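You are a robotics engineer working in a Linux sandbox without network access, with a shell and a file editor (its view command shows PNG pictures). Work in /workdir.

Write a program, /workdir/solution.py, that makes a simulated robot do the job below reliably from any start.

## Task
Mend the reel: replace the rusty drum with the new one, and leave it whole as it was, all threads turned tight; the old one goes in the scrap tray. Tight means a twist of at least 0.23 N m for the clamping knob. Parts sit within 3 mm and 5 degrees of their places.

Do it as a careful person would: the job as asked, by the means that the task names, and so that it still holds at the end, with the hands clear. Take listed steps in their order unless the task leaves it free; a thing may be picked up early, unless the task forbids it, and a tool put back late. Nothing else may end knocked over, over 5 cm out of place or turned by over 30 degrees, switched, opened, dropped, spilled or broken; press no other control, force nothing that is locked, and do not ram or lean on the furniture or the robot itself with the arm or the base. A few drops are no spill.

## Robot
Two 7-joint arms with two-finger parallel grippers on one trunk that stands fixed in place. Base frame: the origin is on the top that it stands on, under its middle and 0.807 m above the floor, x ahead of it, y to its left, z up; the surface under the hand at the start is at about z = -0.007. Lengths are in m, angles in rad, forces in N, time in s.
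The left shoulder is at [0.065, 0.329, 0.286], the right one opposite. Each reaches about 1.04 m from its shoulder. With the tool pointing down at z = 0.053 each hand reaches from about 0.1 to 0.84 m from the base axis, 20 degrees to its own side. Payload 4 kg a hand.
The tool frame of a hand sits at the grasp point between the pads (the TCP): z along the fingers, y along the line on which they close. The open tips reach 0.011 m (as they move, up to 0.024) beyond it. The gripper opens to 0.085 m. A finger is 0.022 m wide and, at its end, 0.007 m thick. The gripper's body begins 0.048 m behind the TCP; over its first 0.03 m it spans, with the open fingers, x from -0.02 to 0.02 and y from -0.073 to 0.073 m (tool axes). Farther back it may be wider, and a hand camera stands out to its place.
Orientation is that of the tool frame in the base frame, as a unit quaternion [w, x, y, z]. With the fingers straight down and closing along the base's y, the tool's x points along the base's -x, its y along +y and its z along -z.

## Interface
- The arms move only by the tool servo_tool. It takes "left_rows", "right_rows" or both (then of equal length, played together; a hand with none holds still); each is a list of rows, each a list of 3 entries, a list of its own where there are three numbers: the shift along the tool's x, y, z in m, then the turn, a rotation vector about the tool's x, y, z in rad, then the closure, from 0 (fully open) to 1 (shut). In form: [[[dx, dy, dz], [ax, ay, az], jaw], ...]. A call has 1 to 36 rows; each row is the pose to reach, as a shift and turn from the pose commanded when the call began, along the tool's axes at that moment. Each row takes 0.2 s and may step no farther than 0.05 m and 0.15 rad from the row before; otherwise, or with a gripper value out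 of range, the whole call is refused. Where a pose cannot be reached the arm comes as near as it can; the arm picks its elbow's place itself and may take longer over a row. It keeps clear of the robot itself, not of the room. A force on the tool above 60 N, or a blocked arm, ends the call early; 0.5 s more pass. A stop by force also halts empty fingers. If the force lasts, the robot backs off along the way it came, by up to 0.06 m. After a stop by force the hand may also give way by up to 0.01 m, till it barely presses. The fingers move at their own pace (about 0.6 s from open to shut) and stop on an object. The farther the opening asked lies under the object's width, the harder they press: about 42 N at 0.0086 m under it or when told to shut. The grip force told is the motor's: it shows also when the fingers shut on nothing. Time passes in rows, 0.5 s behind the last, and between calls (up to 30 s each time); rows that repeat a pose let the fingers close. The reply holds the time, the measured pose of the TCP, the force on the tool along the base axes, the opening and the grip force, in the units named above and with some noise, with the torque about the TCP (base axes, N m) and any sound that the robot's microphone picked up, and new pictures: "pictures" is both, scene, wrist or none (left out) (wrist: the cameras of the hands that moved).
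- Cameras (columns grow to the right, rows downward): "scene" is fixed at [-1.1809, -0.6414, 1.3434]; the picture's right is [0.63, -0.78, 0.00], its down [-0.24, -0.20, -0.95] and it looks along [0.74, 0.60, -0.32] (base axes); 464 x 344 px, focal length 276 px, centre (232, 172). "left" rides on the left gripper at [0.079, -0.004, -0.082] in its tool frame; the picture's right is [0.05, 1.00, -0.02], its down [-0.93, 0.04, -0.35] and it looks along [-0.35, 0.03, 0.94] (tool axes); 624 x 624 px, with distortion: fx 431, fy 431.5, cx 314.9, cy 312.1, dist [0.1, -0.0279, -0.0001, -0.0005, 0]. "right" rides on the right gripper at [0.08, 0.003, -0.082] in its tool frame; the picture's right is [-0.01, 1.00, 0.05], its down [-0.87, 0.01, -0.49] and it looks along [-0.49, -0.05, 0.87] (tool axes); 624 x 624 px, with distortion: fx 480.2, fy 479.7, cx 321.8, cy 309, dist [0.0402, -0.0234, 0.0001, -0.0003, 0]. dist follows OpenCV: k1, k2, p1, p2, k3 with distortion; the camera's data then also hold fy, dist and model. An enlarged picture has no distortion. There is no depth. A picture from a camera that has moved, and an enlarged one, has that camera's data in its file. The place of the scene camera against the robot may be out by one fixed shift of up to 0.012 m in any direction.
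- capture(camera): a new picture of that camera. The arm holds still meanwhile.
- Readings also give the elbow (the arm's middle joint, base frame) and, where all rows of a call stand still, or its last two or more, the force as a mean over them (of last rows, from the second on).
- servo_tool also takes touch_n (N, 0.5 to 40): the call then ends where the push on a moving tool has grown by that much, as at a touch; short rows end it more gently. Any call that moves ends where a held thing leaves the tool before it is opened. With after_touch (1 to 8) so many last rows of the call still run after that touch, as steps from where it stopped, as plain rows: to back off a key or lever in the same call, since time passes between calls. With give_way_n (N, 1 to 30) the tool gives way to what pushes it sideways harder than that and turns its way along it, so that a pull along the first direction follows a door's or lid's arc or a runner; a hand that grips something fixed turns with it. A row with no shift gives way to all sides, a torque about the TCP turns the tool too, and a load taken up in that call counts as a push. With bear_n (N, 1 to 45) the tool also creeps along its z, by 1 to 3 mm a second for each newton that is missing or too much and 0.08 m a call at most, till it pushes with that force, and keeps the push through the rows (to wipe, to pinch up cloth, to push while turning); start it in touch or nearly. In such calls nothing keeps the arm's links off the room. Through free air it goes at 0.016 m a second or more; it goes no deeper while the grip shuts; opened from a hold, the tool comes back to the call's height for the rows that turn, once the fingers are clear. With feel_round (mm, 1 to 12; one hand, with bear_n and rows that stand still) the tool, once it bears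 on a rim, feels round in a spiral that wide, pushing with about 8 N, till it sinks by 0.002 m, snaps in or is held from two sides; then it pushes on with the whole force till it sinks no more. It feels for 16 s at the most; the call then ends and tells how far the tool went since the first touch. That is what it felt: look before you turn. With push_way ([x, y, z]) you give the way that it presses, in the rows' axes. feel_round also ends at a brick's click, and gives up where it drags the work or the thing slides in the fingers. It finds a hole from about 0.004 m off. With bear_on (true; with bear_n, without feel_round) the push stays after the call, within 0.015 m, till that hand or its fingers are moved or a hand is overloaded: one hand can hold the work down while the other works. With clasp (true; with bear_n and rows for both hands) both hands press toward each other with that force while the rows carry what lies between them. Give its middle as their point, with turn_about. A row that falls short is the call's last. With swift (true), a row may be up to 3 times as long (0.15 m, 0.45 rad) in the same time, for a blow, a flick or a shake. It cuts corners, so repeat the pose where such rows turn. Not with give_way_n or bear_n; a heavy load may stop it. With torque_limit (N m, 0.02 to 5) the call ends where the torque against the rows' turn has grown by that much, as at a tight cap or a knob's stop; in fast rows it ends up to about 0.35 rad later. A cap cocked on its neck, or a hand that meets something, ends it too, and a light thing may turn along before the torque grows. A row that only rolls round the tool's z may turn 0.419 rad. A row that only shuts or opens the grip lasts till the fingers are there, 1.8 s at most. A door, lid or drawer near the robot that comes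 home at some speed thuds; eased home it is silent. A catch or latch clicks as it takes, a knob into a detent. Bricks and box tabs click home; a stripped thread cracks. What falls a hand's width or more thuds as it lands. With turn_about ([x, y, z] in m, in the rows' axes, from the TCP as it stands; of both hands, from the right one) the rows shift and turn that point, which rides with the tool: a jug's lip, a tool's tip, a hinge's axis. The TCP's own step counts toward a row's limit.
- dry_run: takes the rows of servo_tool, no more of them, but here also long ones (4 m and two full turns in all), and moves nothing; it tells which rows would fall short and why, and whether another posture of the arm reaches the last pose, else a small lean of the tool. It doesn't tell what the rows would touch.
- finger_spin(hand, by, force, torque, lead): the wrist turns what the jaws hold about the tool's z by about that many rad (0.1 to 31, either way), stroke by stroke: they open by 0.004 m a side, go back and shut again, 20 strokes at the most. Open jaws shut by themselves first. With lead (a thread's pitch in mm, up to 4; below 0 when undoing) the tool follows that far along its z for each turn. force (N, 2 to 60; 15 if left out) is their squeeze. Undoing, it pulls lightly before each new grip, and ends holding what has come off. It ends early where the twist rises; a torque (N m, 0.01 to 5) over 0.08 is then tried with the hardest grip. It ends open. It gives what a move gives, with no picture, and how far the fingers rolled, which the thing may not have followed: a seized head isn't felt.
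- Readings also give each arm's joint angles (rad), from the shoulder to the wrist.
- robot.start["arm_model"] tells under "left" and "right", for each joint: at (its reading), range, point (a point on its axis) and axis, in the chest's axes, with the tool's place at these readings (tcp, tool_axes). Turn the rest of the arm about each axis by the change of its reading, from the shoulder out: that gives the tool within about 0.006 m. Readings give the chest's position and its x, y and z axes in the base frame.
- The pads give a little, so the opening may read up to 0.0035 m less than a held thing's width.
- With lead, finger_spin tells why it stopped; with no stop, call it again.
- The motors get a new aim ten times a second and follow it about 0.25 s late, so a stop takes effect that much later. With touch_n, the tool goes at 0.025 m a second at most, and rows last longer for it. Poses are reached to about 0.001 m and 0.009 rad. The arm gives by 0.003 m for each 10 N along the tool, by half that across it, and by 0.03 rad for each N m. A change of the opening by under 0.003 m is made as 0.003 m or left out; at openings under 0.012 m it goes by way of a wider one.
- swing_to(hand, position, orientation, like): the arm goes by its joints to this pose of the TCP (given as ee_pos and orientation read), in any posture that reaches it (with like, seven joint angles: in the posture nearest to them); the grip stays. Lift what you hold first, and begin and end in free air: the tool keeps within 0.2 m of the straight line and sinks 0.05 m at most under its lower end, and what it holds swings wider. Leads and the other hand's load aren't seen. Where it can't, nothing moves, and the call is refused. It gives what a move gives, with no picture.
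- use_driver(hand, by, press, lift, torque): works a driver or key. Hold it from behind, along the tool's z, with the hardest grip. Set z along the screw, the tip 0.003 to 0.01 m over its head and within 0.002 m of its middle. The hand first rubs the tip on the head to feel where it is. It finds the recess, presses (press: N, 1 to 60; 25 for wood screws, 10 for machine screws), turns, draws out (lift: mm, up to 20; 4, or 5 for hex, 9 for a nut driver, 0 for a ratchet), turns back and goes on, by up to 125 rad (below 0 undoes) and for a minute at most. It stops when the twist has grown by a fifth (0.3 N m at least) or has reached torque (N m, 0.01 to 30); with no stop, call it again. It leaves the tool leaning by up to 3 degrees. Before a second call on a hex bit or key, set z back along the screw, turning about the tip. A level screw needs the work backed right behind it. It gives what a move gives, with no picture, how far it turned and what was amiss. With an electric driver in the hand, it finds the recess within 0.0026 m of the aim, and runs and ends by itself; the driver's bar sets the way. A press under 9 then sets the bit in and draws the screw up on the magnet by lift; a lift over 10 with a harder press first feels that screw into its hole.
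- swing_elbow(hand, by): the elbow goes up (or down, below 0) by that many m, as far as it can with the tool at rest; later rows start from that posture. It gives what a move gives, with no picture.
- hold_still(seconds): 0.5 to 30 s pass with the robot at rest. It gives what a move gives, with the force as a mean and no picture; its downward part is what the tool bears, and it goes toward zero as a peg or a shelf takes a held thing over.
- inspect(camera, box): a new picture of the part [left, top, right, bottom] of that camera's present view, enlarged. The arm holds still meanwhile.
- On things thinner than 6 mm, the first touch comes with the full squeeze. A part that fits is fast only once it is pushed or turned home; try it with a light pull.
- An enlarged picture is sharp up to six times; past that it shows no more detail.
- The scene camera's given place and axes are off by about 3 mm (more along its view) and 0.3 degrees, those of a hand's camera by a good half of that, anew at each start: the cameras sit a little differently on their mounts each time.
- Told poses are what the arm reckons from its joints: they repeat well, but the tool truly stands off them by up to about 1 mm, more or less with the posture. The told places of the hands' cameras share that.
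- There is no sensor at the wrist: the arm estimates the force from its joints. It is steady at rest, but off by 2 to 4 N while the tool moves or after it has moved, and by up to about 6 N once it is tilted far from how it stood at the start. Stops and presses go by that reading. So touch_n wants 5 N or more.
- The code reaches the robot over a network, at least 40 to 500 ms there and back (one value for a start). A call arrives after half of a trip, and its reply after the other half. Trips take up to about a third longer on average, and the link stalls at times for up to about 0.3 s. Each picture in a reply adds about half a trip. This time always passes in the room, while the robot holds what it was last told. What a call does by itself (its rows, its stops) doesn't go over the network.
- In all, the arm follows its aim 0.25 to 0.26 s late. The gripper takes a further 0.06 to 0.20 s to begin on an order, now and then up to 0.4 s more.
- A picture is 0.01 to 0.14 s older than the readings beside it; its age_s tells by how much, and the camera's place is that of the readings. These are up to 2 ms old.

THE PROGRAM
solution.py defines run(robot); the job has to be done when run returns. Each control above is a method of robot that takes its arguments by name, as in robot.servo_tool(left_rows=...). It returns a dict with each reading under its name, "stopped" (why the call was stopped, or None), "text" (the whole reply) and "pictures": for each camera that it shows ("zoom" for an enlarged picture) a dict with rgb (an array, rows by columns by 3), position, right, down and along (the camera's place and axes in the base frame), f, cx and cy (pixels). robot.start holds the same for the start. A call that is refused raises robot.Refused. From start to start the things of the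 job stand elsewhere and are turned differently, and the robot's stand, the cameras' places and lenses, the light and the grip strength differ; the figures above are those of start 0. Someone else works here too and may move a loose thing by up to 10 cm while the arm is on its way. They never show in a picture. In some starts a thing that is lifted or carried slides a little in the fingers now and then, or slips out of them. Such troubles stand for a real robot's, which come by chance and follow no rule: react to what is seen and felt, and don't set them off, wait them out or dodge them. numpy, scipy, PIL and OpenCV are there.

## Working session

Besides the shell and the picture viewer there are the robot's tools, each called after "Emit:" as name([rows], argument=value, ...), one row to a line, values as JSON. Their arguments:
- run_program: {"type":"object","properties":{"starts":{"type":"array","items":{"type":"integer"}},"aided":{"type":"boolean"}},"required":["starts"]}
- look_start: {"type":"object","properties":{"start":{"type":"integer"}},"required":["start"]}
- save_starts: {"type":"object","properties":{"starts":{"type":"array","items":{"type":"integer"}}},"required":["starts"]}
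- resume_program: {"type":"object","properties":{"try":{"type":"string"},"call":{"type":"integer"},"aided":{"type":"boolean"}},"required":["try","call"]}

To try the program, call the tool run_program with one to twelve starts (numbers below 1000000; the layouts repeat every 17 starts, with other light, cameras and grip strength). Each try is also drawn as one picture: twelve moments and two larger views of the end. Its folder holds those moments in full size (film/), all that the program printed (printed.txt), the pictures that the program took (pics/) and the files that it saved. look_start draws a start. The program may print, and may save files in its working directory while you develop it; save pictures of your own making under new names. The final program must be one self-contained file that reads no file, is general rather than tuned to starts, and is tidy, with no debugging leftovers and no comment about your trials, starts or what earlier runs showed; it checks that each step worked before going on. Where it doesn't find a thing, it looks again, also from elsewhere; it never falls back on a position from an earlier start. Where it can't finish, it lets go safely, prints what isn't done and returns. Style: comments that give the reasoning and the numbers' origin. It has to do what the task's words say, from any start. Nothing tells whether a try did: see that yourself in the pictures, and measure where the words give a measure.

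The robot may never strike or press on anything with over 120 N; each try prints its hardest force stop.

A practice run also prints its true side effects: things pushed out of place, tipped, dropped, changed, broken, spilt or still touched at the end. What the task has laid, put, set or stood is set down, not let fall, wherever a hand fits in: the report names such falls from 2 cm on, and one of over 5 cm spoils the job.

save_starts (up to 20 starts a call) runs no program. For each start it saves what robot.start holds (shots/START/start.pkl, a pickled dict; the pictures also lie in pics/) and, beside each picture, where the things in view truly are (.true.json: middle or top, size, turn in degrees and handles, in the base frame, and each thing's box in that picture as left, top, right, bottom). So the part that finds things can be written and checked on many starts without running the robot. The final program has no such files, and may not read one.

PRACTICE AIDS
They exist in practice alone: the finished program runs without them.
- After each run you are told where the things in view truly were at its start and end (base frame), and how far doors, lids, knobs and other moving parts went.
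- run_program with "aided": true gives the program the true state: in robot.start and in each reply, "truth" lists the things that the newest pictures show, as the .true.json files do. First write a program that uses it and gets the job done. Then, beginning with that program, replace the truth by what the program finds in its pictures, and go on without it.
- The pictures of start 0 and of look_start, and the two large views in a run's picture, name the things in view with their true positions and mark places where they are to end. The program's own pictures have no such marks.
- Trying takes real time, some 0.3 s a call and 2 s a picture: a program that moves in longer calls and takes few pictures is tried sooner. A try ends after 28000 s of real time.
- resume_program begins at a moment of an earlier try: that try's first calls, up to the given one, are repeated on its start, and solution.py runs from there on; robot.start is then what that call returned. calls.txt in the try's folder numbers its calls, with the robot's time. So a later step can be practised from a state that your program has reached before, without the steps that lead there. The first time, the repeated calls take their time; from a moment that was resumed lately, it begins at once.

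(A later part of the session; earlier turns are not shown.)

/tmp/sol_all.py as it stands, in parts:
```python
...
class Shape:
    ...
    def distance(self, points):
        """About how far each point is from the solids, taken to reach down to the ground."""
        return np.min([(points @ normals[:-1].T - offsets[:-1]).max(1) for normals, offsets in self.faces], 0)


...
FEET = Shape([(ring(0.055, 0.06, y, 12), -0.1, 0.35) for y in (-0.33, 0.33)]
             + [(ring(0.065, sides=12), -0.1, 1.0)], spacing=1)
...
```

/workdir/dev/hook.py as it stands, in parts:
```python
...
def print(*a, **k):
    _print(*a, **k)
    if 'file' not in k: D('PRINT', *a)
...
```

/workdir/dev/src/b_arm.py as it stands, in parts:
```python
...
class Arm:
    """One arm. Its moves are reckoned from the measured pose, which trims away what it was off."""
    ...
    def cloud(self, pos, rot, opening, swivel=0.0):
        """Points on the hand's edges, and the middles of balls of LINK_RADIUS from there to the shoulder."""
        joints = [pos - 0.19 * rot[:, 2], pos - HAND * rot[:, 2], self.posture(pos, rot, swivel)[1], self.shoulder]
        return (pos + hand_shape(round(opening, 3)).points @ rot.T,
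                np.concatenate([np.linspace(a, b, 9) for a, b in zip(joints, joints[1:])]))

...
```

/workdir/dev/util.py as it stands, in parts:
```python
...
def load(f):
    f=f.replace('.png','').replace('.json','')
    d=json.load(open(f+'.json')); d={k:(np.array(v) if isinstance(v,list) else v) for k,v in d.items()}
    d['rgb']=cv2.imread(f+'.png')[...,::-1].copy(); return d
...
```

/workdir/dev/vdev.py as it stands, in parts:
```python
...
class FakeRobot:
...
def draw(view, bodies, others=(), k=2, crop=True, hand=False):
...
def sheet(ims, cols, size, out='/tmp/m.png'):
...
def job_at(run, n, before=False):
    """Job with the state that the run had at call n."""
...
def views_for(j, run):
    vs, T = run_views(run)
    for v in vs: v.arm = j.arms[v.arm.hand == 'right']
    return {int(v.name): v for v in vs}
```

Emit:
run_program(starts=[70,71,75,76,78], aided=true)

```text
start 70: the program ran to its end; ended at 860 s after 319 calls; force stops 0; side effects: none; picture: runs/035_start70/film.png
truly, at the start (base frame, m): reel frame middle [0.199, -0.031, 0.031], turned -97.0 degrees; new drum middle [0.335, -0.355, 0.011], turned -67.0 degrees; strap spool middle [0.199, -0.031, 0.031], turned -97.0 degrees; side plate middle [0.199, -0.031, 0.049], turned -97.0 degrees; clamping knob middle [0.199, -0.031, 0.06], turned 113.0 degrees; reel scrap top [0.207, 0.227, 0.001], turned -102.0 degrees; reel leaflet middle [0.587, -0.042, 0.264], turned -87.0 degrees; reel parts board middle [0.344, -0.349, 0.005], turned -76.0 degrees; postage label printer print button middle [0.563, -0.405, 0.092], slid to -0.0 (shut 0.0, open 0.002); leaflet riser middle [0.568, -0.043, 0.064], turned -87.0 degrees; label roll lid middle [0.64, -0.373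, 0.095], turned to -0.0 degrees (shut 0.0, open 100.0); postage label printer middle [0.593, -0.376, 0.043], turned -87.0 degrees; scrap tray middle [0.207, 0.227, 0.011], turned -102.0 degrees; postage label printer plug middle [0.752, -0.446, 0.165], turned -87.0 degrees; punch lever middle [0.578, 0.429, 0.283], turned to -0.0 degrees (shut 0.0, open 60.0); alkaline battery middle [0.03, -0.205, 0.003], turned -26.0 degrees
truly, at the end (base frame, m): reel frame middle [0.199, -0.032, 0.031], turned -98.0 degrees; new drum middle [0.335, -0.355, 0.011], turned -67.0 degrees; strap spool middle [0.199, -0.032, 0.031], turned -98.0 degrees; side plate middle [0.199, -0.032, 0.049], turned -98.0 degrees; clamping knob middle [0.363, -0.091, 0.005], turned -111.0 degrees; reel scrap top [0.207, 0.227, 0.001], turned -102.0 degrees; leaflet riser middle [0.568, -0.043, 0.064], turned -87.0 degrees; reel leaflet middle [0.587, -0.042, 0.264], turned -87.0 degrees; reel parts board middle [0.344, -0.349, 0.005], turned -76.0 degrees; receipt pad middle [0.258, -0.627, -0.001], turned -84.0 degrees; scrap tray middle [0.207, 0.227, 0.011], turned -102.0 degrees; alkaline battery middle [0.03, -0.205, 0.003], turned -26.0 degrees; calculator clear key middle [0.229, -0.769, 0.01], slid to -0.0 (shut 0.0, open 0.002); calculator one key middle [0.258, -0.765, 0.013], slid to -0.0 (shut 0.0, open 0.002); calculator four key middle [0.287, -0.761, 0.016], slid to -0.0 (shut 0.0, open 0.002); small blue t-shirt middle [0.088, -0.809, 0.03], its own corners (two of the hem, then the upper outer ends) [[0.009, -0.822, -0.002], [0.079, -0.805, -0.002], [0.142, -0.903, -0.003], [0.028, -0.736, -0.003]], the middle of its top edge [0.176, -0.827, 0.004], 19% lying open
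truly, parts that move: postage label printer print button slides from 0 (shut) to 2 (open) mm: -0 at the start, -0 to -0 on the way, -0 at the end; label roll lid turns from 0 (shut) to 100 (open) degrees: -0 at the start, -0 to -0 on the way, -0 at the end; punch lever turns from 0 (shut) to 60 (open) degrees: -0 at the start, -0 to -0 on the way, -0 at the end; punch waste drawer slides from 0 (shut) to 120 (open) mm: 0 at the start, 0 to 0 on the way, 0 at the end; postal scale tare button slides from 0 (shut) to 2 (open) mm: -0 at the start, -0 to -0 on the way, -0 at the end; calculator clear key slides from 0 (shut) to 2 (open) mm: -0 at the start, -0 to -0 on the way, -0 at the end; calculator one key slides from 0 (shut) to 2 (open) mm: -0 at the start, -0 to -0 on the way, -0 at the end; calculator four key slides from 0 (shut) to 2 (open) mm: -0 at the start, -0 to -0 on the way, -0 at the end
DROP
lies [358.  -7.  -5.] 0
DROP
lies [ 272. -117.   -6.] 1
DROP
lies [396.  -9.  13.] 179
now 6 0
DROP
lies [355. -64.  11.] 179
now 4 0
calls 319 pictures 45

start 71: the program ran to its end; ended at 1005 s after 359 calls; force stops 0; side effects: none; picture: runs/035_start71/film.png
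truly, at the start (base frame, m): reel frame middle [0.393, 0.246, 0.03], turned -98.0 degrees; new drum middle [0.245, -0.011, 0.011], turned 14.0 degrees; strap spool middle [0.393, 0.246, 0.031], turned -98.0 degrees; side plate middle [0.393, 0.246, 0.049], turned -98.0 degrees; reel scrap top [0.326, 0.498, 0.0], turned -97.0 degrees; punch lever middle [0.67, 0.654, 0.275], turned to -0.0 degrees (shut 0.0, open 60.0); reel parts board middle [0.261, -0.043, 0.004], turned -94.0 degrees; postage label printer print button middle [0.542, -0.17, 0.088], slid to -0.0 (shut 0.0, open 0.002); reel leaflet middle [0.602, 0.219, 0.263], turned -93.0 degrees; scrap tray middle [0.326, 0.498, 0.01], turned -97.0 degrees; punch waste drawer middle [0.577, 0.661, 0.007], slid to 0.0 (shut 0.0, open 0.117); leaflet riser middle [0.583, 0.22, 0.063], turned -93.0 degrees; label roll lid middle [0.619, -0.15, 0.092], turned to -0.0 degrees (shut 0.0, open 100.0); postage label printer middle [0.574, -0.146, 0.041], turned -95.0 degrees; punch pins middle [0.68, 0.653, 0.07], slid to -0.0 (shut 0.0, open 0.015); heavy hole punch middle [0.613, 0.658, 0.046], turned -95.0 degrees
truly, at the end (base frame, m): reel frame middle [0.394, 0.245, 0.03], turned -98.0 degrees; new drum middle [0.245, -0.011, 0.011], turned 14.0 degrees; strap spool middle [0.394, 0.245, 0.031], turned -98.0 degrees; side plate middle [0.394, 0.245, 0.049], turned -98.0 degrees; clamping knob middle [0.234, 0.257, 0.004], turned 47.0 degrees; reel scrap top [0.326, 0.498, 0.0], turned -97.0 degrees; alkaline battery middle [0.017, 0.16, 0.002], turned -127.0 degrees; scrap tray middle [0.326, 0.498, 0.01], turned -97.0 degrees; reel parts board middle [0.261, -0.043, 0.004], turned -94.0 degrees;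 leaflet riser middle [0.583, 0.22, 0.063], turned -93.0 degrees; reel leaflet middle [0.602, 0.219, 0.263], turned -93.0 degrees; sticky tape middle [-0.001, 0.468, 0.005], turned -129.0 degrees; top left bench drawer middle [0.245, 0.572, -0.152], slid to 0.0 (shut 0.0, open 0.45)
truly, parts that move: punch lever turns from 0 (shut) to 60 (open) degrees: -0 at the start, -0 to -0 on the way, -0 at the end; postage label printer print button slides from 0 (shut) to 2 (open) mm: -0 at the start, -0 to -0 on the way, -0 at the end; punch waste drawer slides from 0 (shut) to 117 (open) mm: 0 at the start, 0 to 0 on the way, 0 at the end; label roll lid turns from 0 (shut) to 100 (open) degrees: -0 at the start, -0 to -0 on the way, -0 at the end; punch pins slides from 0 (shut) to 15 (open) mm: -0 at the start, -0 to -0 on the way, -0 at the end; top left bench drawer slides from 0 (shut) to 450 (open) mm: 0 at the start, 0 to 0 on the way, 0 at the end; postal scale tare button slides from 0 (shut) to 2 (open) mm: -0 at the start, -0 to -0 on the way, -0 at the end; calculator one key slides from 0 (shut) to 2 (open) mm: -0 at the start, -0 to -0 on the way, -0 at the end
DROP
lies [154. 337.  -4.] 0
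DROP
lies [268. 336.  11.] 90
now 3 0
DROP
lies [206. 301.  13.] 179
now 1 0
DROP
lies [234. 258.  -4.] 0
calls 359 pictures 51

start 75: the program ran to its end; ended at 933 s after 283 calls; force stops 0; side effects: none; picture: runs/035_start75/film.png
truly, at the start (base frame, m): reel frame middle [0.272, 0.27, 0.029], turned -95.0 degrees; new drum middle [0.221, -0.056, 0.009], turned 120.0 degrees; strap spool middle [0.272, 0.27, 0.03], turned -95.0 degrees; side plate middle [0.272, 0.27, 0.049], turned -95.0 degrees; clamping knob middle [0.272, 0.27, 0.059], turned -95.0 degrees; reel scrap top [0.325, 0.513, -0.002], turned -90.0 degrees; reel leaflet middle [0.598, 0.175, 0.261], turned -98.0 degrees; leaflet riser middle [0.58, 0.177, 0.061], turned -98.0 degrees; reel parts board middle [0.293, -0.09, 0.003], turned -96.0 degrees; scrap tray middle [0.325, 0.513, 0.008], turned -90.0 degrees; punch lever middle [0.696, 0.639, 0.267], turned to -0.0 degrees (shut 0.0, open 60.0); label roll lid middle [0.636, -0.164, 0.087], turned to -0.0 degrees (shut 0.0, open 100.0); postage label printer middle [0.592, -0.16, 0.038], turned -95.0 degrees; punch waste drawer middle [0.606, 0.648, 0.005], slid to 0.0 (shut 0.0, open 0.114); punch pins middle [0.707, 0.638, 0.067], slid to -0.0 (shut 0.0, open 0.015); heavy hole punch middle [0.641, 0.644, 0.043], turned -95.0 degrees
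truly, at the end (base frame, m): reel frame middle [0.273, 0.268, 0.029], turned -94.0 degrees; new drum middle [0.221, -0.056, 0.009], turned 120.0 degrees; strap spool middle [0.273, 0.268, 0.03], turned -94.0 degrees; side plate middle [0.273, 0.269, 0.049], turned -94.0 degrees; clamping knob middle [0.132, 0.384, 0.003], turned 106.0 degrees; reel scrap top [0.325, 0.513, -0.002], turned -90.0 degrees; sticky tape middle [0.071, 0.473, 0.003], turned -154.0 degrees; scrap tray middle [0.325, 0.513, 0.008], turned -90.0 degrees; top left bench drawer middle [0.272, 0.563, -0.154], slid to 0.0 (shut 0.0, open 0.45)
truly, parts that move: punch lever turns from 0 (shut) to 60 (open) degrees: -0 at the start, -0 to -0 on the way, -0 at the end; label roll lid turns from 0 (shut) to 100 (open) degrees: -0 at the start, -0 to -0 on the way, -0 at the end; punch waste drawer slides from 0 (shut) to 114 (open) mm: 0 at the start, 0 to 0 on the way, 0 at the end; punch pins slides from 0 (shut) to 15 (open) mm: -0 at the start, -0 to -0 on the way, -0 at the end; top left bench drawer slides from 0 (shut) to 450 (open) mm: 0 at the start, 0 to 0 on the way, 0 at the end; postage label printer print button slides from 0 (shut) to 2 (open) mm: -0 at the start, -0 to -0 on the way, -0 at the end; postal scale tare button slides from 0 (shut) to 2 (open) mm: -0 at the start, -0 to -0 on the way, -0 at the end; calculator seven key slides from 0 (shut) to 2 (open) mm: -0 at the start, -0 to -0 on the way, -0 at the end
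  [194] ['heard: thud']
DROP
lies [383. 256.  11.] 178
the fingers shut to 0.020 m, not on the knob; trying again
the knob was not where it had been; trying again
the knob was not where it had been; trying again
the knob was not where it had been; trying again
  [270] ["right hand out of reach, approached as far as the arm can: row 21 (row 21: the arm would meet the robot's body; short by 0.008 m and 0.087 rad)"]
the right arm fell short of its pose; trying again
  [271] ["right hand out of reach, approached as far as the arm can: row 2 (row 2: the arm would meet the robot's body; short by 0.004 m and 0.052 rad)"]
the right arm fell short of its pose; trying again
  [272] ["right hand out of reach, approached as far as the arm can: row 2 (row 2: the arm would meet the robot's body; short by 0.004 m and 0.052 rad)"]
the right arm fell short of its pose; trying again
  [273] ["right hand out of reach, approached as far as the arm can: row 1 (row 1: the arm would meet the robot's body; short by 0.009 m and 0.105 rad)"]
the right arm fell short of its pose; trying again
  [274] ["right hand out of reach, approached as far as the arm can: row 1 (row 1: the arm would meet the robot's body; short by 0.009 m and 0.105 rad)"]
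the right arm fell short of its pose; trying again
  [275] ["right hand out of reach, approached as far as the arm can: row 1 (row 1: the arm would meet the robot's body; short by 0.009 m and 0.105 rad)"]
the right arm fell short of its pose; trying again
  [276] ["right hand out of reach, approached as far as the arm can: row 1 (row 1: the arm would meet the robot's body; short by 0.009 m and 0.105 rad)"]
the right arm fell short of its pose; trying again
  [277] ["right hand out of reach, approached as far as the arm can: row 1 (row 1: the arm would meet the robot's body; short by 0.009 m and 0.105 rad)"]
the right arm fell short of its pose; trying again
FAIL the knob could not be brought to the bench
  [278] ["right hand out of reach, approached as far as the arm can: row 1 (row 1: the arm would meet the robot's body; short by 0.009 m and 0.105 rad)"]
  [283] ["right hand out of reach, approached as far as the arm can: row 1 (row 1: the arm would meet the robot's body; short by 0.024 m and 0.035 rad)"]
calls 283 pictures 43

start 76: the program ran to its end; ended at 976 s after 368 calls; force stops 0; side effects: none; picture: runs/035_start76/film.png
truly, at the start (base frame, m): reel frame middle [0.179, -0.03, 0.028], turned -88.0 degrees; new drum middle [0.217, -0.286, 0.008], turned -170.0 degrees; strap spool middle [0.179, -0.03, 0.028], turned -88.0 degrees; side plate middle [0.179, -0.03, 0.047], turned -88.0 degrees; clamping knob middle [0.179, -0.03, 0.057], turned -88.0 degrees; reel scrap top [0.299, 0.214, -0.003], turned -98.0 degrees; reel leaflet middle [0.561, -0.087, 0.26], turned -96.0 degrees; leaflet riser middle [0.542, -0.085, 0.06], turned -96.0 degrees; postage label printer print button middle [0.538, -0.454, 0.084], slid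 to -0.0 (shut 0.0, open 0.002); reel parts board middle [0.251, -0.334, 0.001], turned -78.0 degrees; label roll lid middle [0.614, -0.433, 0.087], turned to -0.0 degrees (shut 0.0, open 100.0); postage label printer middle [0.57, -0.43, 0.038], turned -94.0 degrees; scrap tray middle [0.299, 0.214, 0.006], turned -98.0 degrees; punch lever middle [0.655, 0.371, 0.265], turned to -0.0 degrees (shut 0.0, open 60.0); alkaline battery middle [0.053, -0.181, 0.018], turned 74.0 degrees
truly, at the end (base frame, m): reel frame middle [0.179, -0.031, 0.028], turned -88.0 degrees; new drum middle [0.217, -0.286, 0.008], turned -170.0 degrees; strap spool middle [0.179, -0.031, 0.028], turned -88.0 degrees; side plate middle [0.179, -0.031, 0.047], turned -88.0 degrees; clamping knob middle [0.356, -0.069, 0.001], turned 53.0 degrees; reel scrap top [0.299, 0.214, -0.003], turned -98.0 degrees; leaflet riser middle [0.542, -0.085, 0.06], turned -96.0 degrees; reel leaflet middle [0.561, -0.087, 0.26], turned -96.0 degrees; reel parts board middle [0.251, -0.334, 0.001], turned -78.0 degrees; receipt pad middle [0.205, -0.635, -0.005], turned -91.0 degrees; alkaline battery middle [0.053, -0.181, 0.018], turned 74.0 degrees; scrap tray middle [0.299, 0.214, 0.006], turned -98.0 degrees; calculator one key middle [0.187, -0.772, 0.01], slid to -0.0 (shut 0.0, open 0.002); calculator four key middle [0.216, -0.772, 0.013], slid to -0.0 (shut 0.0, open 0.002); calculator clear key middle [0.158, -0.772, 0.007], slid to -0.0 (shut 0.0, open 0.002); calculator seven key middle [0.245, -0.772, 0.016], slid to -0.0 (shut 0.0, open 0.002)
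truly, parts that move: postage label printer print button slides from 0 (shut) to 2 (open) mm: -0 at the start, -0 to -0 on the way, -0 at the end; label roll lid turns from 0 (shut) to 100 (open) degrees: -0 at the start, -0 to -0 on the way, -0 at the end; punch lever turns from 0 (shut) to 60 (open) degrees: -0 at the start, -0 to -0 on the way, -0 at the end; calculator one key slides from 0 (shut) to 2 (open) mm: -0 at the start, -0 to -0 on the way, -0 at the end; calculator clear key slides from 0 (shut) to 2 (open) mm: -0 at the start, -0 to -0 on the way, -0 at the end; calculator two key slides from 0 (shut) to 2 (open) mm: -0 at the start, -0 to -0 on the way, -0 at the end; calculator five key slides from 0 (shut) to 2 (open) mm: -0 at the start, -0 to -0 on the way, -0 at the end; calculator zero key slides from 0 (shut) to 2 (open) mm: -0 at the start, -0 to -0 on the way, -0 at the end
DROP
lies [ 291. -173.   -7.] 0
DROP
lies [ 244. -173.    9.] 179
now 5 0
DROP
lies [337. -67.  -7.] 0
DROP
lies [372. -73.  10.] 179
now 4 0
calls 368 pictures 51

start 78: the program ran to its end; ended at 611 s after 218 calls; force stops 0; side effects: none; picture: runs/035_start78/film.png
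truly, at the start (base frame, m): reel frame middle [0.299, 0.278, 0.027], turned -112.0 degrees; new drum middle [0.308, 0.109, 0.007], turned 10.0 degrees; strap spool middle [0.299, 0.278, 0.028], turned -112.0 degrees; side plate middle [0.299, 0.278, 0.047], turned -112.0 degrees; clamping knob middle [0.299, 0.278, 0.058], turned 94.0 degrees; punch lever middle [0.545, 0.737, 0.279], turned to -0.0 degrees (shut 0.0, open 60.0); reel leaflet middle [0.546, 0.288, 0.258], turned -85.0 degrees; postage label printer print button middle [0.562, -0.098, 0.088], slid to -0.0 (shut 0.0, open 0.002); reel parts board middle [0.286, -0.01, 0.0], turned -79.0 degrees; leaflet riser middle [0.527, 0.287, 0.058], turned -85.0 degrees; label roll lid middle [0.638, -0.062, 0.091], turned to -0.0 degrees (shut 0.0, open 100.0); postage label printer middle [0.591, -0.067, 0.038], turned -84.0 degrees; scrap tray middle [0.182, 0.502, 0.005], turned -63.0 degrees; punch pins middle [0.555, 0.739, 0.068], slid to -0.0 (shut 0.0, open 0.015); punch waste drawer middle [0.449, 0.728, 0.003], slid to 0.0 (shut 0.0, open 0.12); heavy hole punch middle [0.486, 0.732, 0.043], turned -84.0 degrees
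truly, at the end (base frame, m): 
truly, parts that move: punch lever turns from 0 (shut) to 60 (open) degrees: -0 at the start, -0 to -0 on the way, -0 at the end; postage label printer print button slides from 0 (shut) to 2 (open) mm: -0 at the start, -0 to -0 on the way, -0 at the end; label roll lid turns from 0 (shut) to 100 (open) degrees: -0 at the start, -0 to -0 on the way, -0 at the end; punch pins slides from 0 (shut) to 15 (open) mm: -0 at the start, -0 to -0 on the way, -0 at the end; punch waste drawer slides from 0 (shut) to 120 (open) mm: 0 at the start, 0 to 0 on the way, 0 at the end; postal scale tare button slides from 0 (shut) to 2 (open) mm: -0 at the start, -0 to -0 on the way, -0 at the end; calculator seven key slides from 0 (shut) to 2 (open) mm: -0 at the start, -0 to -0 on the way, -0 at the end; calculator four key slides from 0 (shut) to 2 (open) mm: -0 at the start, -0 to -0 on the way, -0 at the end
ad)']
the right arm fell short of its pose; trying again
  [201] ['right hand out of reach, approached as far as the arm can: row 1 (row 1: the arm would meet the other arm; short by 0.004 m and 0.105 rad)']
the right arm fell short of its pose; trying again
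  [202] ['right hand out of reach, approached as far as the arm can: row 1 (row 1: the arm would meet the other arm; short by 0.004 m and 0.105 rad)']
the right arm fell short of its pose; trying again
  [203] ['right hand out of reach, approached as far as the arm can: row 1 (row 1: the arm would meet the other arm; short by 0.004 m and 0.105 rad)']
the right arm fell short of its pose; trying again
  [204] ['right hand out of reach, approached as far as the arm can: row 1 (row 1: the arm would meet the other arm; short by 0.004 m and 0.105 rad)']
the right arm fell short of its pose; trying again
  [205] ['right hand out of reach, approached as far as the arm can: row 1 (row 1: the arm would meet the other arm; short by 0.004 m and 0.105 rad)']
the right arm fell short of its pose; trying again
  [206] ['right hand out of reach, approached as far as the arm can: row 1 (row 1: the arm would meet the other arm; short by 0.004 m and 0.105 rad)']
the right arm fell short of its pose; trying again
  [207] ['right hand out of reach, approached as far as the arm can: row 1 (row 1: the arm would meet the other arm; short by 0.004 m and 0.105 rad)']
the right arm fell short of its pose; trying again
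  [208] ['right hand out of reach, approached as far as the arm can: row 1 (row 1: the arm would meet the other arm; short by 0.004 m and 0.105 rad)']
the right arm fell short of its pose; trying again
  [209] ['right hand out of reach, approached as far as the arm can: row 1 (row 1: the arm would meet the other arm; short by 0.004 m and 0.105 rad)']
the right arm fell short of its pose; trying again
  [210] ['right hand out of reach, approached as far as the arm can: row 1 (row 1: the arm would meet the other arm; short by 0.004 m and 0.105 rad)']
the right arm fell short of its pose; trying again
  [211] ['right hand out of reach, approached as far as the arm can: row 1 (row 1: the arm would meet the other arm; short by 0.004 m and 0.105 rad)']
the right arm fell short of its pose; trying again
FAIL the knob could not be brought to the bench
  [212] ['right hand out of reach, approached as far as the arm can: row 1 (row 1: the arm would meet the other arm; short by 0.004 m and 0.105 rad)']
calls 218 pictures 24
```

```bash
cd /workdir/dev; cat > /tmp/l.py <<'EOF'
import sys; sys.path.insert(0,'/workdir/dev')
from vdev import *
run,lo,hi=sys.argv[1],int(sys.argv[2]),int(sys.argv[3]); L=pickle.load(open(f'/workdir/runs/{run}/log.pkl','rb'))
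for r in L:
    if lo<=r['call'][0]<=hi:
        h=r['call'][2].get('hand') or ('left' if 'left_rows' in r['call'][2] else 'right'); a=Arm(FakeRobot(r),h)
        print(r['call'][0],r['call'][1][:5],h[0],len(r['call'][2].get(h+'_rows',[])),a.pos.round(3),'z',a.rot[:,2].round(2),'el',np.round(r[h+'_elbow'],2),a.joints.round(2))
EOF
grep -v stroke ../runs/035_start78/dbg.txt | sed -n '/PRINT DROP/,$p' | head -9 | cut -c1-170; python3 /tmp/l.py 035_start78 188 202; echo; grep -v stroke ../runs/035_start75/dbg.txt | sed -n '/PRINT DROP/,$p' | head -36 | cut -c1-150; python3 /tmp/l.py 035_start75 264 271;  python3 /tmp/l.py 035_start75 278 283
```

```text
[180 t=512] PRINT DROP
[193 t=533]   fit knob ok 0.75 d [-14.5  98.6  18.3] dyaw 27.6 tilt 176.3 h 17.5 TRUE err [ 0.9  0.1 -0. ] tilt 180
[193 t=533] PRINT lies [173. 271.   9.] 176
[193 t=533] PLAN knob bench 1.29 right 3.14 tilt 3.3415926535897933 0s
[195 t=542]   fit knob ok 0.80 d [-0.7  0.9  0.5] dyaw -0.0 tilt 178.9 h 18.0 TRUE err [0.8 0.7 0.5] tilt 180
[199 t=553] picked knob 0.0312
[200 t=556] PRINT   [200] ['right hand out of reach, approached as far as the arm can: row 4 (row 4: the arm would meet the other arm; short by 0.006 m and 0.157 rad)']
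[200 t=556] PRINT the right arm fell short of its pose; trying again
[201 t=557] PRINT   [201] ['right hand out of reach, approached as far as the arm can: row 1 (row 1: the arm would meet the other arm; short by 0.004 m and 0.105 rad)']
188 swing r 0 [0.229 0.187 0.171] z [-0.06  0.23 -0.97] el [ 0.15 -0.13  0.64] [ 1.18  0.55  0.01  1.6  -0.22  0.81 -0.33]
189 swing r 0 [0.211 0.18  0.171] z [-0.03  0.12 -0.99] el [ 0.14 -0.12  0.64] [ 1.23  0.58 -0.02  1.53 -0.08  0.93 -0.2 ]
190 swing r 0 [0.189 0.173 0.171] z [ 0.  0. -1.] el [ 0.13 -0.1   0.63] [ 1.3   0.61 -0.03  1.46  0.02  1.07 -0.02]
191 swing r 0 [0.189 0.173 0.12 ] z [ 0. -0. -1.] el [ 0.14 -0.08  0.61] [ 1.3   0.68 -0.03  1.52  0.03  0.95 -0.02]
192 servo r 2 [0.189 0.173 0.121] z [ 0. -0. -1.] el [ 0.14 -0.08  0.61] [ 1.3   0.68 -0.03  1.52  0.03  0.95 -0.02]
193 servo r 1 [0.189 0.173 0.121] z [ 0. -0. -1.] el [ 0.14 -0.08  0.61] [ 1.3   0.68 -0.03  1.52  0.03  0.95 -0.02]
194 servo r 5 [0.173 0.267 0.121] z [-0.1   0.2  -0.97] el [ 0.18 -0.06  0.59] [ 1.17  0.78 -0.25  1.38  0.03  0.83  0.43]
195 servo r 1 [0.174 0.267 0.121] z [-0.1   0.21 -0.97] el [ 0.18 -0.06  0.59] [ 1.16  0.77 -0.25  1.38  0.03  0.82  0.43]
196 servo r 1 [0.173 0.269 0.12 ] z [-0.05  0.18 -0.98] el [ 0.17 -0.05  0.59] [ 1.22  0.78 -0.21  1.35  0.07  0.86  0.39]
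197 servo r 21 [0.172 0.268 0.018] z [-0.06  0.18 -0.98] el [ 0.17 -0.01  0.54] [ 1.24  0.93 -0.17  1.43  0.07  0.64  0.41]
198 servo r 2 [0.172 0.268 0.019] z [-0.06  0.18 -0.98] el [ 0.17 -0.01  0.54] [ 1.24  0.93 -0.17  1.42  0.07  0.64  0.41]
199 servo r 11 [0.172 0.268 0.121] z [-0.05  0.18 -0.98] el [ 0.16 -0.06  0.59] [ 1.23  0.78 -0.19  1.36  0.06  0.86  0.4 ]
200 servo r 13 [0.169 0.258 0.121] z [-0.09  0.14 -0.99] el [ 0.18 -0.06  0.58] [ 1.17  0.79 -0.29  1.34  0.11  0.92  0.65]
201 servo r 10 [0.169 0.258 0.121] z [-0.09  0.14 -0.99] el [ 0.18 -0.06  0.58] [ 1.17  0.79 -0.29  1.34  0.11  0.92  0.65]
202 servo r 10 [0.169 0.258 0.121] z [-0.09  0.14 -0.99] el [ 0.18 -0.06  0.58] [ 1.17  0.79 -0.29  1.34  0.11  0.92  0.65]

[194 t=569] PRINT DROP
[206 t=592]   fit knob ok 0.72 d [-4.9 84.  17.5] dyaw 69.5 tilt 177.8 h 17.2 
[206 t=592] PRINT lies [383. 256.  11.] 178
[206 t=592] PLAN knob bench 2.50 right 1.57 tilt 2.4707963267948965 0s
[208 t=604]   fit knob ok 0.74 d [-0.2 -0.3  0. ] dyaw 0.8 tilt 177.8 h 17.2 
[211 t=613] PRINT the fingers shut to 0.020 m, not on the knob; trying again
[213 t=618] PLAN knob bench 2.40 right 1.57 tilt 2.4707963267948965 0s
[215 t=621]   fit knob FAILED 0.74 d [0. 0. 0.] dyaw 0.0 tilt 177.8 h 17.2 TRUE err [34.5 76.1 -0.9] tilt 180
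[215 t=621]   fit knob FAILED 0.74 d [0. 0. 0.] dyaw 0.0 tilt 177.8 h 17.2 TRUE err [34.5 76.1 -0.9] tilt 180
[217 t=631]   fit knob ok 0.57 d [-222.4   84.9   36.6] dyaw -3.2 tilt 2.5 h 52.9 TRUE err [-187.4  160.5   53.3] tilt 180
[217 t=631] PRINT the knob was not where it had been; trying again
[218 t=641] PLAN knob bench 3.40 right 3.14 tilt -0.2 0s
[225 t=654]   fit knob FAILED 0.57 d [0. 0. 0.] dyaw 0.0 tilt 2.5 h 52.9 TRUE err [-187.4  160.5   53.3] tilt 180
[225 t=654]   fit knob FAILED 0.57 d [0. 0. 0.] dyaw 0.0 tilt 2.5 h 52.9 TRUE err [-187.4  160.5   53.3] tilt 180
[227 t=663]   fit knob ok 0.43 d [-31.2  91.2  -4. ] dyaw -9.7 tilt 5.8 h 49.1 TRUE err [-219.3  252.8   49.3] tilt 180
[227 t=663] PRINT the knob was not where it had been; trying again
[228 t=672] PLAN knob bench 1.00 left 4.71 tilt -0.5 0s
[233 t=689]   fit knob FAILED 0.43 d [0. 0. 0.] dyaw 0.0 tilt 5.8 h 49.1 
[233 t=689]   fit knob FAILED 0.43 d [0. 0. 0.] dyaw 0.0 tilt 5.8 h 49.1 
[239 t=708]   fit knob ok 0.70 d [ 219.3 -250.9  -32.3] dyaw 23.3 tilt 179.2 h 17.6 
[239 t=708] PRINT the knob was not where it had been; trying again
[262 t=779]   fit knob ok 0.73 d [ 0.7 -1.6 -1.9] dyaw 89.0 tilt 179.8 h 15.7 
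[262 t=779] PLAN knob bench 2.86 right 3.14 tilt 2.4707963267948965 0s
[265 t=813]   fit knob ok 0.71 d [-1.3  1.8  0. ] dyaw -0.1 tilt 179.8 h 15.7 TRUE err [-0.3  1.3 -2.5] tilt 180
[269 t=824] picked knob 0.0309
[270 t=837] PRINT   [270] ["right hand out of reach, approached as far as the arm can: row 21 (row 21: the arm would meet the robot's body; short by 0
[270 t=837] PRINT the right arm fell short of its pose; trying again
[271 t=846] PRINT   [271] ["right hand out of reach, approached as far as the arm can: row 2 (row 2: the arm would meet the robot's body; short by 0.0
[271 t=846] PRINT the right arm fell short of its pose; trying again
[272 t=855] PRINT   [272] ["right hand out of reach, approached as far as the arm can: row 2 (row 2: the arm would meet the robot's body; short by 0.0
[272 t=855] PRINT the right arm fell short of its pose; trying again
[273 t=865] PRINT   [273] ["right hand out of reach, approached as far as the arm can: row 1 (row 1: the arm would meet the robot's body; short by 0.0
[273 t=865] PRINT the right arm fell short of its pose; trying again
[274 t=874] PRINT   [274] ["right hand out of reach, approached as far as the arm can: row 1 (row 1: the arm would meet the robot's body; short by 0.0
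[274 t=874] PRINT the right arm fell short of its pose; trying again
[275 t=884] PRINT   [275] ["right hand out of reach, approached as far as the arm can: row 1 (row 1: the arm would meet the robot's body; short by 0.0
264 servo r 21 [0.354 0.169 0.122] z [-0.21  0.58 -0.78] el [ 0.28 -0.16  0.6 ] [ 0.69  0.72 -0.05  1.72 -1.01  0.71 -1.16]
265 servo r 1 [0.354 0.169 0.122] z [-0.22  0.58 -0.78] el [ 0.28 -0.16  0.6 ] [ 0.69  0.72 -0.05  1.72 -1.01  0.71 -1.16]
266 servo r 1 [0.351 0.171 0.123] z [-0.21  0.58 -0.79] el [ 0.28 -0.16  0.6 ] [ 0.7   0.72 -0.05  1.72 -1.01  0.71 -1.16]
267 servo r 21 [0.353 0.171 0.02 ] z [-0.22  0.58 -0.78] el [ 0.34 -0.14  0.54] [ 0.62  0.93 -0.16  1.73 -1.17  0.54 -0.88]
268 servo r 2 [0.352 0.171 0.02 ] z [-0.22  0.58 -0.78] el [ 0.34 -0.14  0.54] [ 0.62  0.93 -0.16  1.74 -1.17  0.54 -0.88]
269 servo r 11 [0.352 0.171 0.124] z [-0.22  0.58 -0.78] el [ 0.28 -0.16  0.6 ] [ 0.69  0.72 -0.05  1.71 -1.    0.71 -1.17]
270 servo r 32 [0.15  0.319 0.122] z [-0.42  0.57 -0.71] el [ 0.3  -0.1   0.54] [ 0.78  0.93 -0.61  1.56 -0.55  0.42  0.42]
271 servo r 12 [0.15  0.332 0.122] z [-0.44  0.56 -0.7 ] el [ 0.31 -0.09  0.53] [ 0.79  0.96 -0.63  1.49 -0.47  0.46  0.52]
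278 servo r 9 [0.149 0.345 0.123] z [-0.46  0.56 -0.69] el [ 0.31 -0.09  0.52] [ 0.79  1.   -0.66  1.44 -0.41  0.48  0.64]
279 servo r 36 [0.149 0.345 0.05 ] z [-0.46  0.56 -0.69] el [0.08 0.05 0.46] [ 1.54  1.13  0.75  1.48 -1.75  1.24  1.33]
280 servo r 29 [0.15  0.345 0.026] z [-0.46  0.56 -0.69] el [0.08 0.06 0.45] [ 1.52  1.16  0.72  1.48 -1.78  1.22  1.37]
281 servo r 2 [0.15  0.346 0.028] z [-0.45  0.56 -0.69] el [0.08 0.06 0.45] [ 1.53  1.16  0.72  1.48 -1.78  1.22  1.37]
282 servo r 10 [0.15  0.345 0.122] z [-0.45  0.56 -0.69] el [0.07 0.02 0.51] [ 1.55  1.    0.77  1.48 -1.64  1.25  1.21]
283 servo r 22 [0.15  0.345 0.122] z [-0.46  0.56 -0.69] el [0.07 0.02 0.51] [ 1.55  1.    0.77  1.48 -1.64  1.25  1.21]
```

```bash
cd /workdir/dev; cat > /tmp/k.py <<'EOF'
import sys; sys.path.insert(0,'/workdir/dev')
from vdev import *
for run,ns in (('035_start78',(199,200)),('035_start75',(270,271,278))):
    L=pickle.load(open(f'/workdir/runs/{run}/log.pkl','rb'))
    for r in L:
        if r['call'][0] in ns:
            a=Arm(FakeRobot(r),'right'); h,l=a.cloud(a.pos,a.rot,0.03); d=FEET.distance(h); print(run,r['call'][0],d.min(),h[d.argmin()],(h[d.argmin()]-a.pos)@a.rot,FEET.distance(l[:18]).min()-.05)
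run='035_start75'; ims=[]
for n in (208,217,227):
    j=job_at(run,n); v=views_for(j,run)[n]; ims.append(draw(v,[j.things['knob']],crop=False,hand=n==208))
sheet(ims,3,420)
EOF
python3 /tmp/k.py; python3 /tmp/l.py 035_start75 209 212; python3 - <<'EOF'
import pickle
for r in pickle.load(open('/workdir/runs/035_start75/log.pkl','rb')):
    if r['call'][0] in (210,211): print(r['right_force'],r['right_width'],r['stopped'])
EOF
grep -h -E "PLAN|picked|touch" ../runs/035_start7[016]/dbg.txt | grep -A3 -E "tilt (2|-2|0.9|-0.6)" | cut -c1-90 | head -40
```

```text
035_start78 199 0.0145080427017244 [0.1292 0.3492 0.2185] [ 0.105  -0.025  -0.0786] 0.018636469744668996
035_start78 200 -0.011140078373636994 [0.1039 0.325  0.2162] [ 0.105  -0.025  -0.0786] 0.021832273037276986
035_start75 270 0.003529445558422606 [0.1185 0.3276 0.1211] [-0.0115 -0.0235  0.0187] 0.07471097860426332
035_start75 271 0.0008386005781676822 [0.1123 0.3089 0.1821] [-0.0133 -0.0625 -0.0383] 0.07838119530358494
035_start75 278 -0.00263395418768763 [0.1104 0.3125 0.177 ] [-0.0133 -0.0625 -0.0383] 0.08055990685299717
209 servo r 1 [0.385 0.245 0.123] z [-0.13  0.64 -0.76] el [ 0.28 -0.12  0.58] [ 0.79  0.8  -0.02  1.55 -1.07  0.65 -1.35]
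210 servo r 21 [0.385 0.245 0.021] z [-0.13  0.64 -0.76] el [ 0.33 -0.1   0.52] [ 0.72  1.   -0.13  1.56 -1.25  0.5  -1.06]
211 servo r 2 [0.385 0.245 0.021] z [-0.13  0.64 -0.76] el [ 0.33 -0.1   0.52] [ 0.72  1.   -0.13  1.56 -1.25  0.5  -1.06]
212 servo r 2 [0.385 0.245 0.021] z [-0.13  0.64 -0.76] el [ 0.33 -0.1   0.52] [ 0.72  1.   -0.13  1.56 -1.25  0.5  -1.06]
[-0.3, -1.7, 0.7] 0.0451 None
[-0.3, -1.7, 0.6] 0.0204 None
[207 t=543] PLAN knob bench 3.29 right 0.79 tilt 2.4707963267948965 0s
[213 t=563] picked knob 0.0296
[222 t=601]   touch [-0.  -0.5  8.8] [-1.6 -0.5  1.7]
[226 t=607] PLAN knob bench 2.99 left 0.79 tilt 0.9 0s
[235 t=640] picked knob 0.0296
[249 t=668]   touch [-0.4  0.5 11.1] [-3.8 -0.6  1.6]
[253 t=674] PLAN knob frame 3.69 right 3.14 tilt 0 0s
--
[273 t=732] PLAN knob bench 3.29 right 0.00 tilt 2.4707963267948965 1s
[279 t=751] picked knob 0.0299
[288 t=788]   touch [ 0.1 -0.6  6.6] [-3.7  2.1  0.5]
[292 t=794] PLAN knob bench 2.99 left 0.00 tilt 0.9 0s
[301 t=826] picked knob 0.0296
[315 t=853]   touch [-1.   0.4 11.3] [-2.5 -2.7  1. ]
[40 t=141]   touch [ 0.1 -0.6  8.8] [ 1.6 -2.6  1.8]
--
[242 t=702] PLAN knob bench 3.28 right 1.57 tilt 0.9 1s
[251 t=722] picked knob 0.0301
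[259 t=743]   touch [-0.1  0.5 11.2] [ 1.  0. -2.]
[263 t=750] PLAN knob frame 3.69 right 1.57 tilt 0 0s
--
[278 t=792] PLAN knob bench 3.28 right 5.50 tilt 2.4707963267948965 0s
[284 t=815] picked knob 0.0301
[294 t=846]   touch [0.1 0.5 8.5] [ 1.   0.1 -1.5]
[298 t=853] PLAN knob bench 2.23 left 5.50 tilt 0.9 0s
[313 t=897] picked knob 0.0297
[324 t=924]   touch [ 0.1 -0.4 10.9] [-0.8  2.8  3. ]
[328 t=931] PLAN knob frame 3.69 right 4.71 tilt 0 0s
--
[202 t=562] PLAN knob bench 1.30 right 4.71 tilt 2.941592653589793 0s
[209 t=583] picked knob 0.03
[218 t=602]   touch [-0.1 -0.   7.4] [-1.   0.9  2.3]
[222 t=609] PLAN knob bench 3.29 right 4.71 tilt 2.4707963267948965 0s
[228 t=624] picked knob 0.03
[241 t=667]   touch [-0.6  0.2  8.3] [0.3 2.  2.8]
[245 t=674] PLAN knob bench 3.00 left 4.71 tilt 0.9 1s
[261 t=713] picked knob 0.03
[276 t=745]   touch [0.  0.2 9.4] [ 2.8  2.3 -0.9]
[280 t=751] PLAN knob frame 3.52 right 5.50 tilt -0.2 0s
--
```

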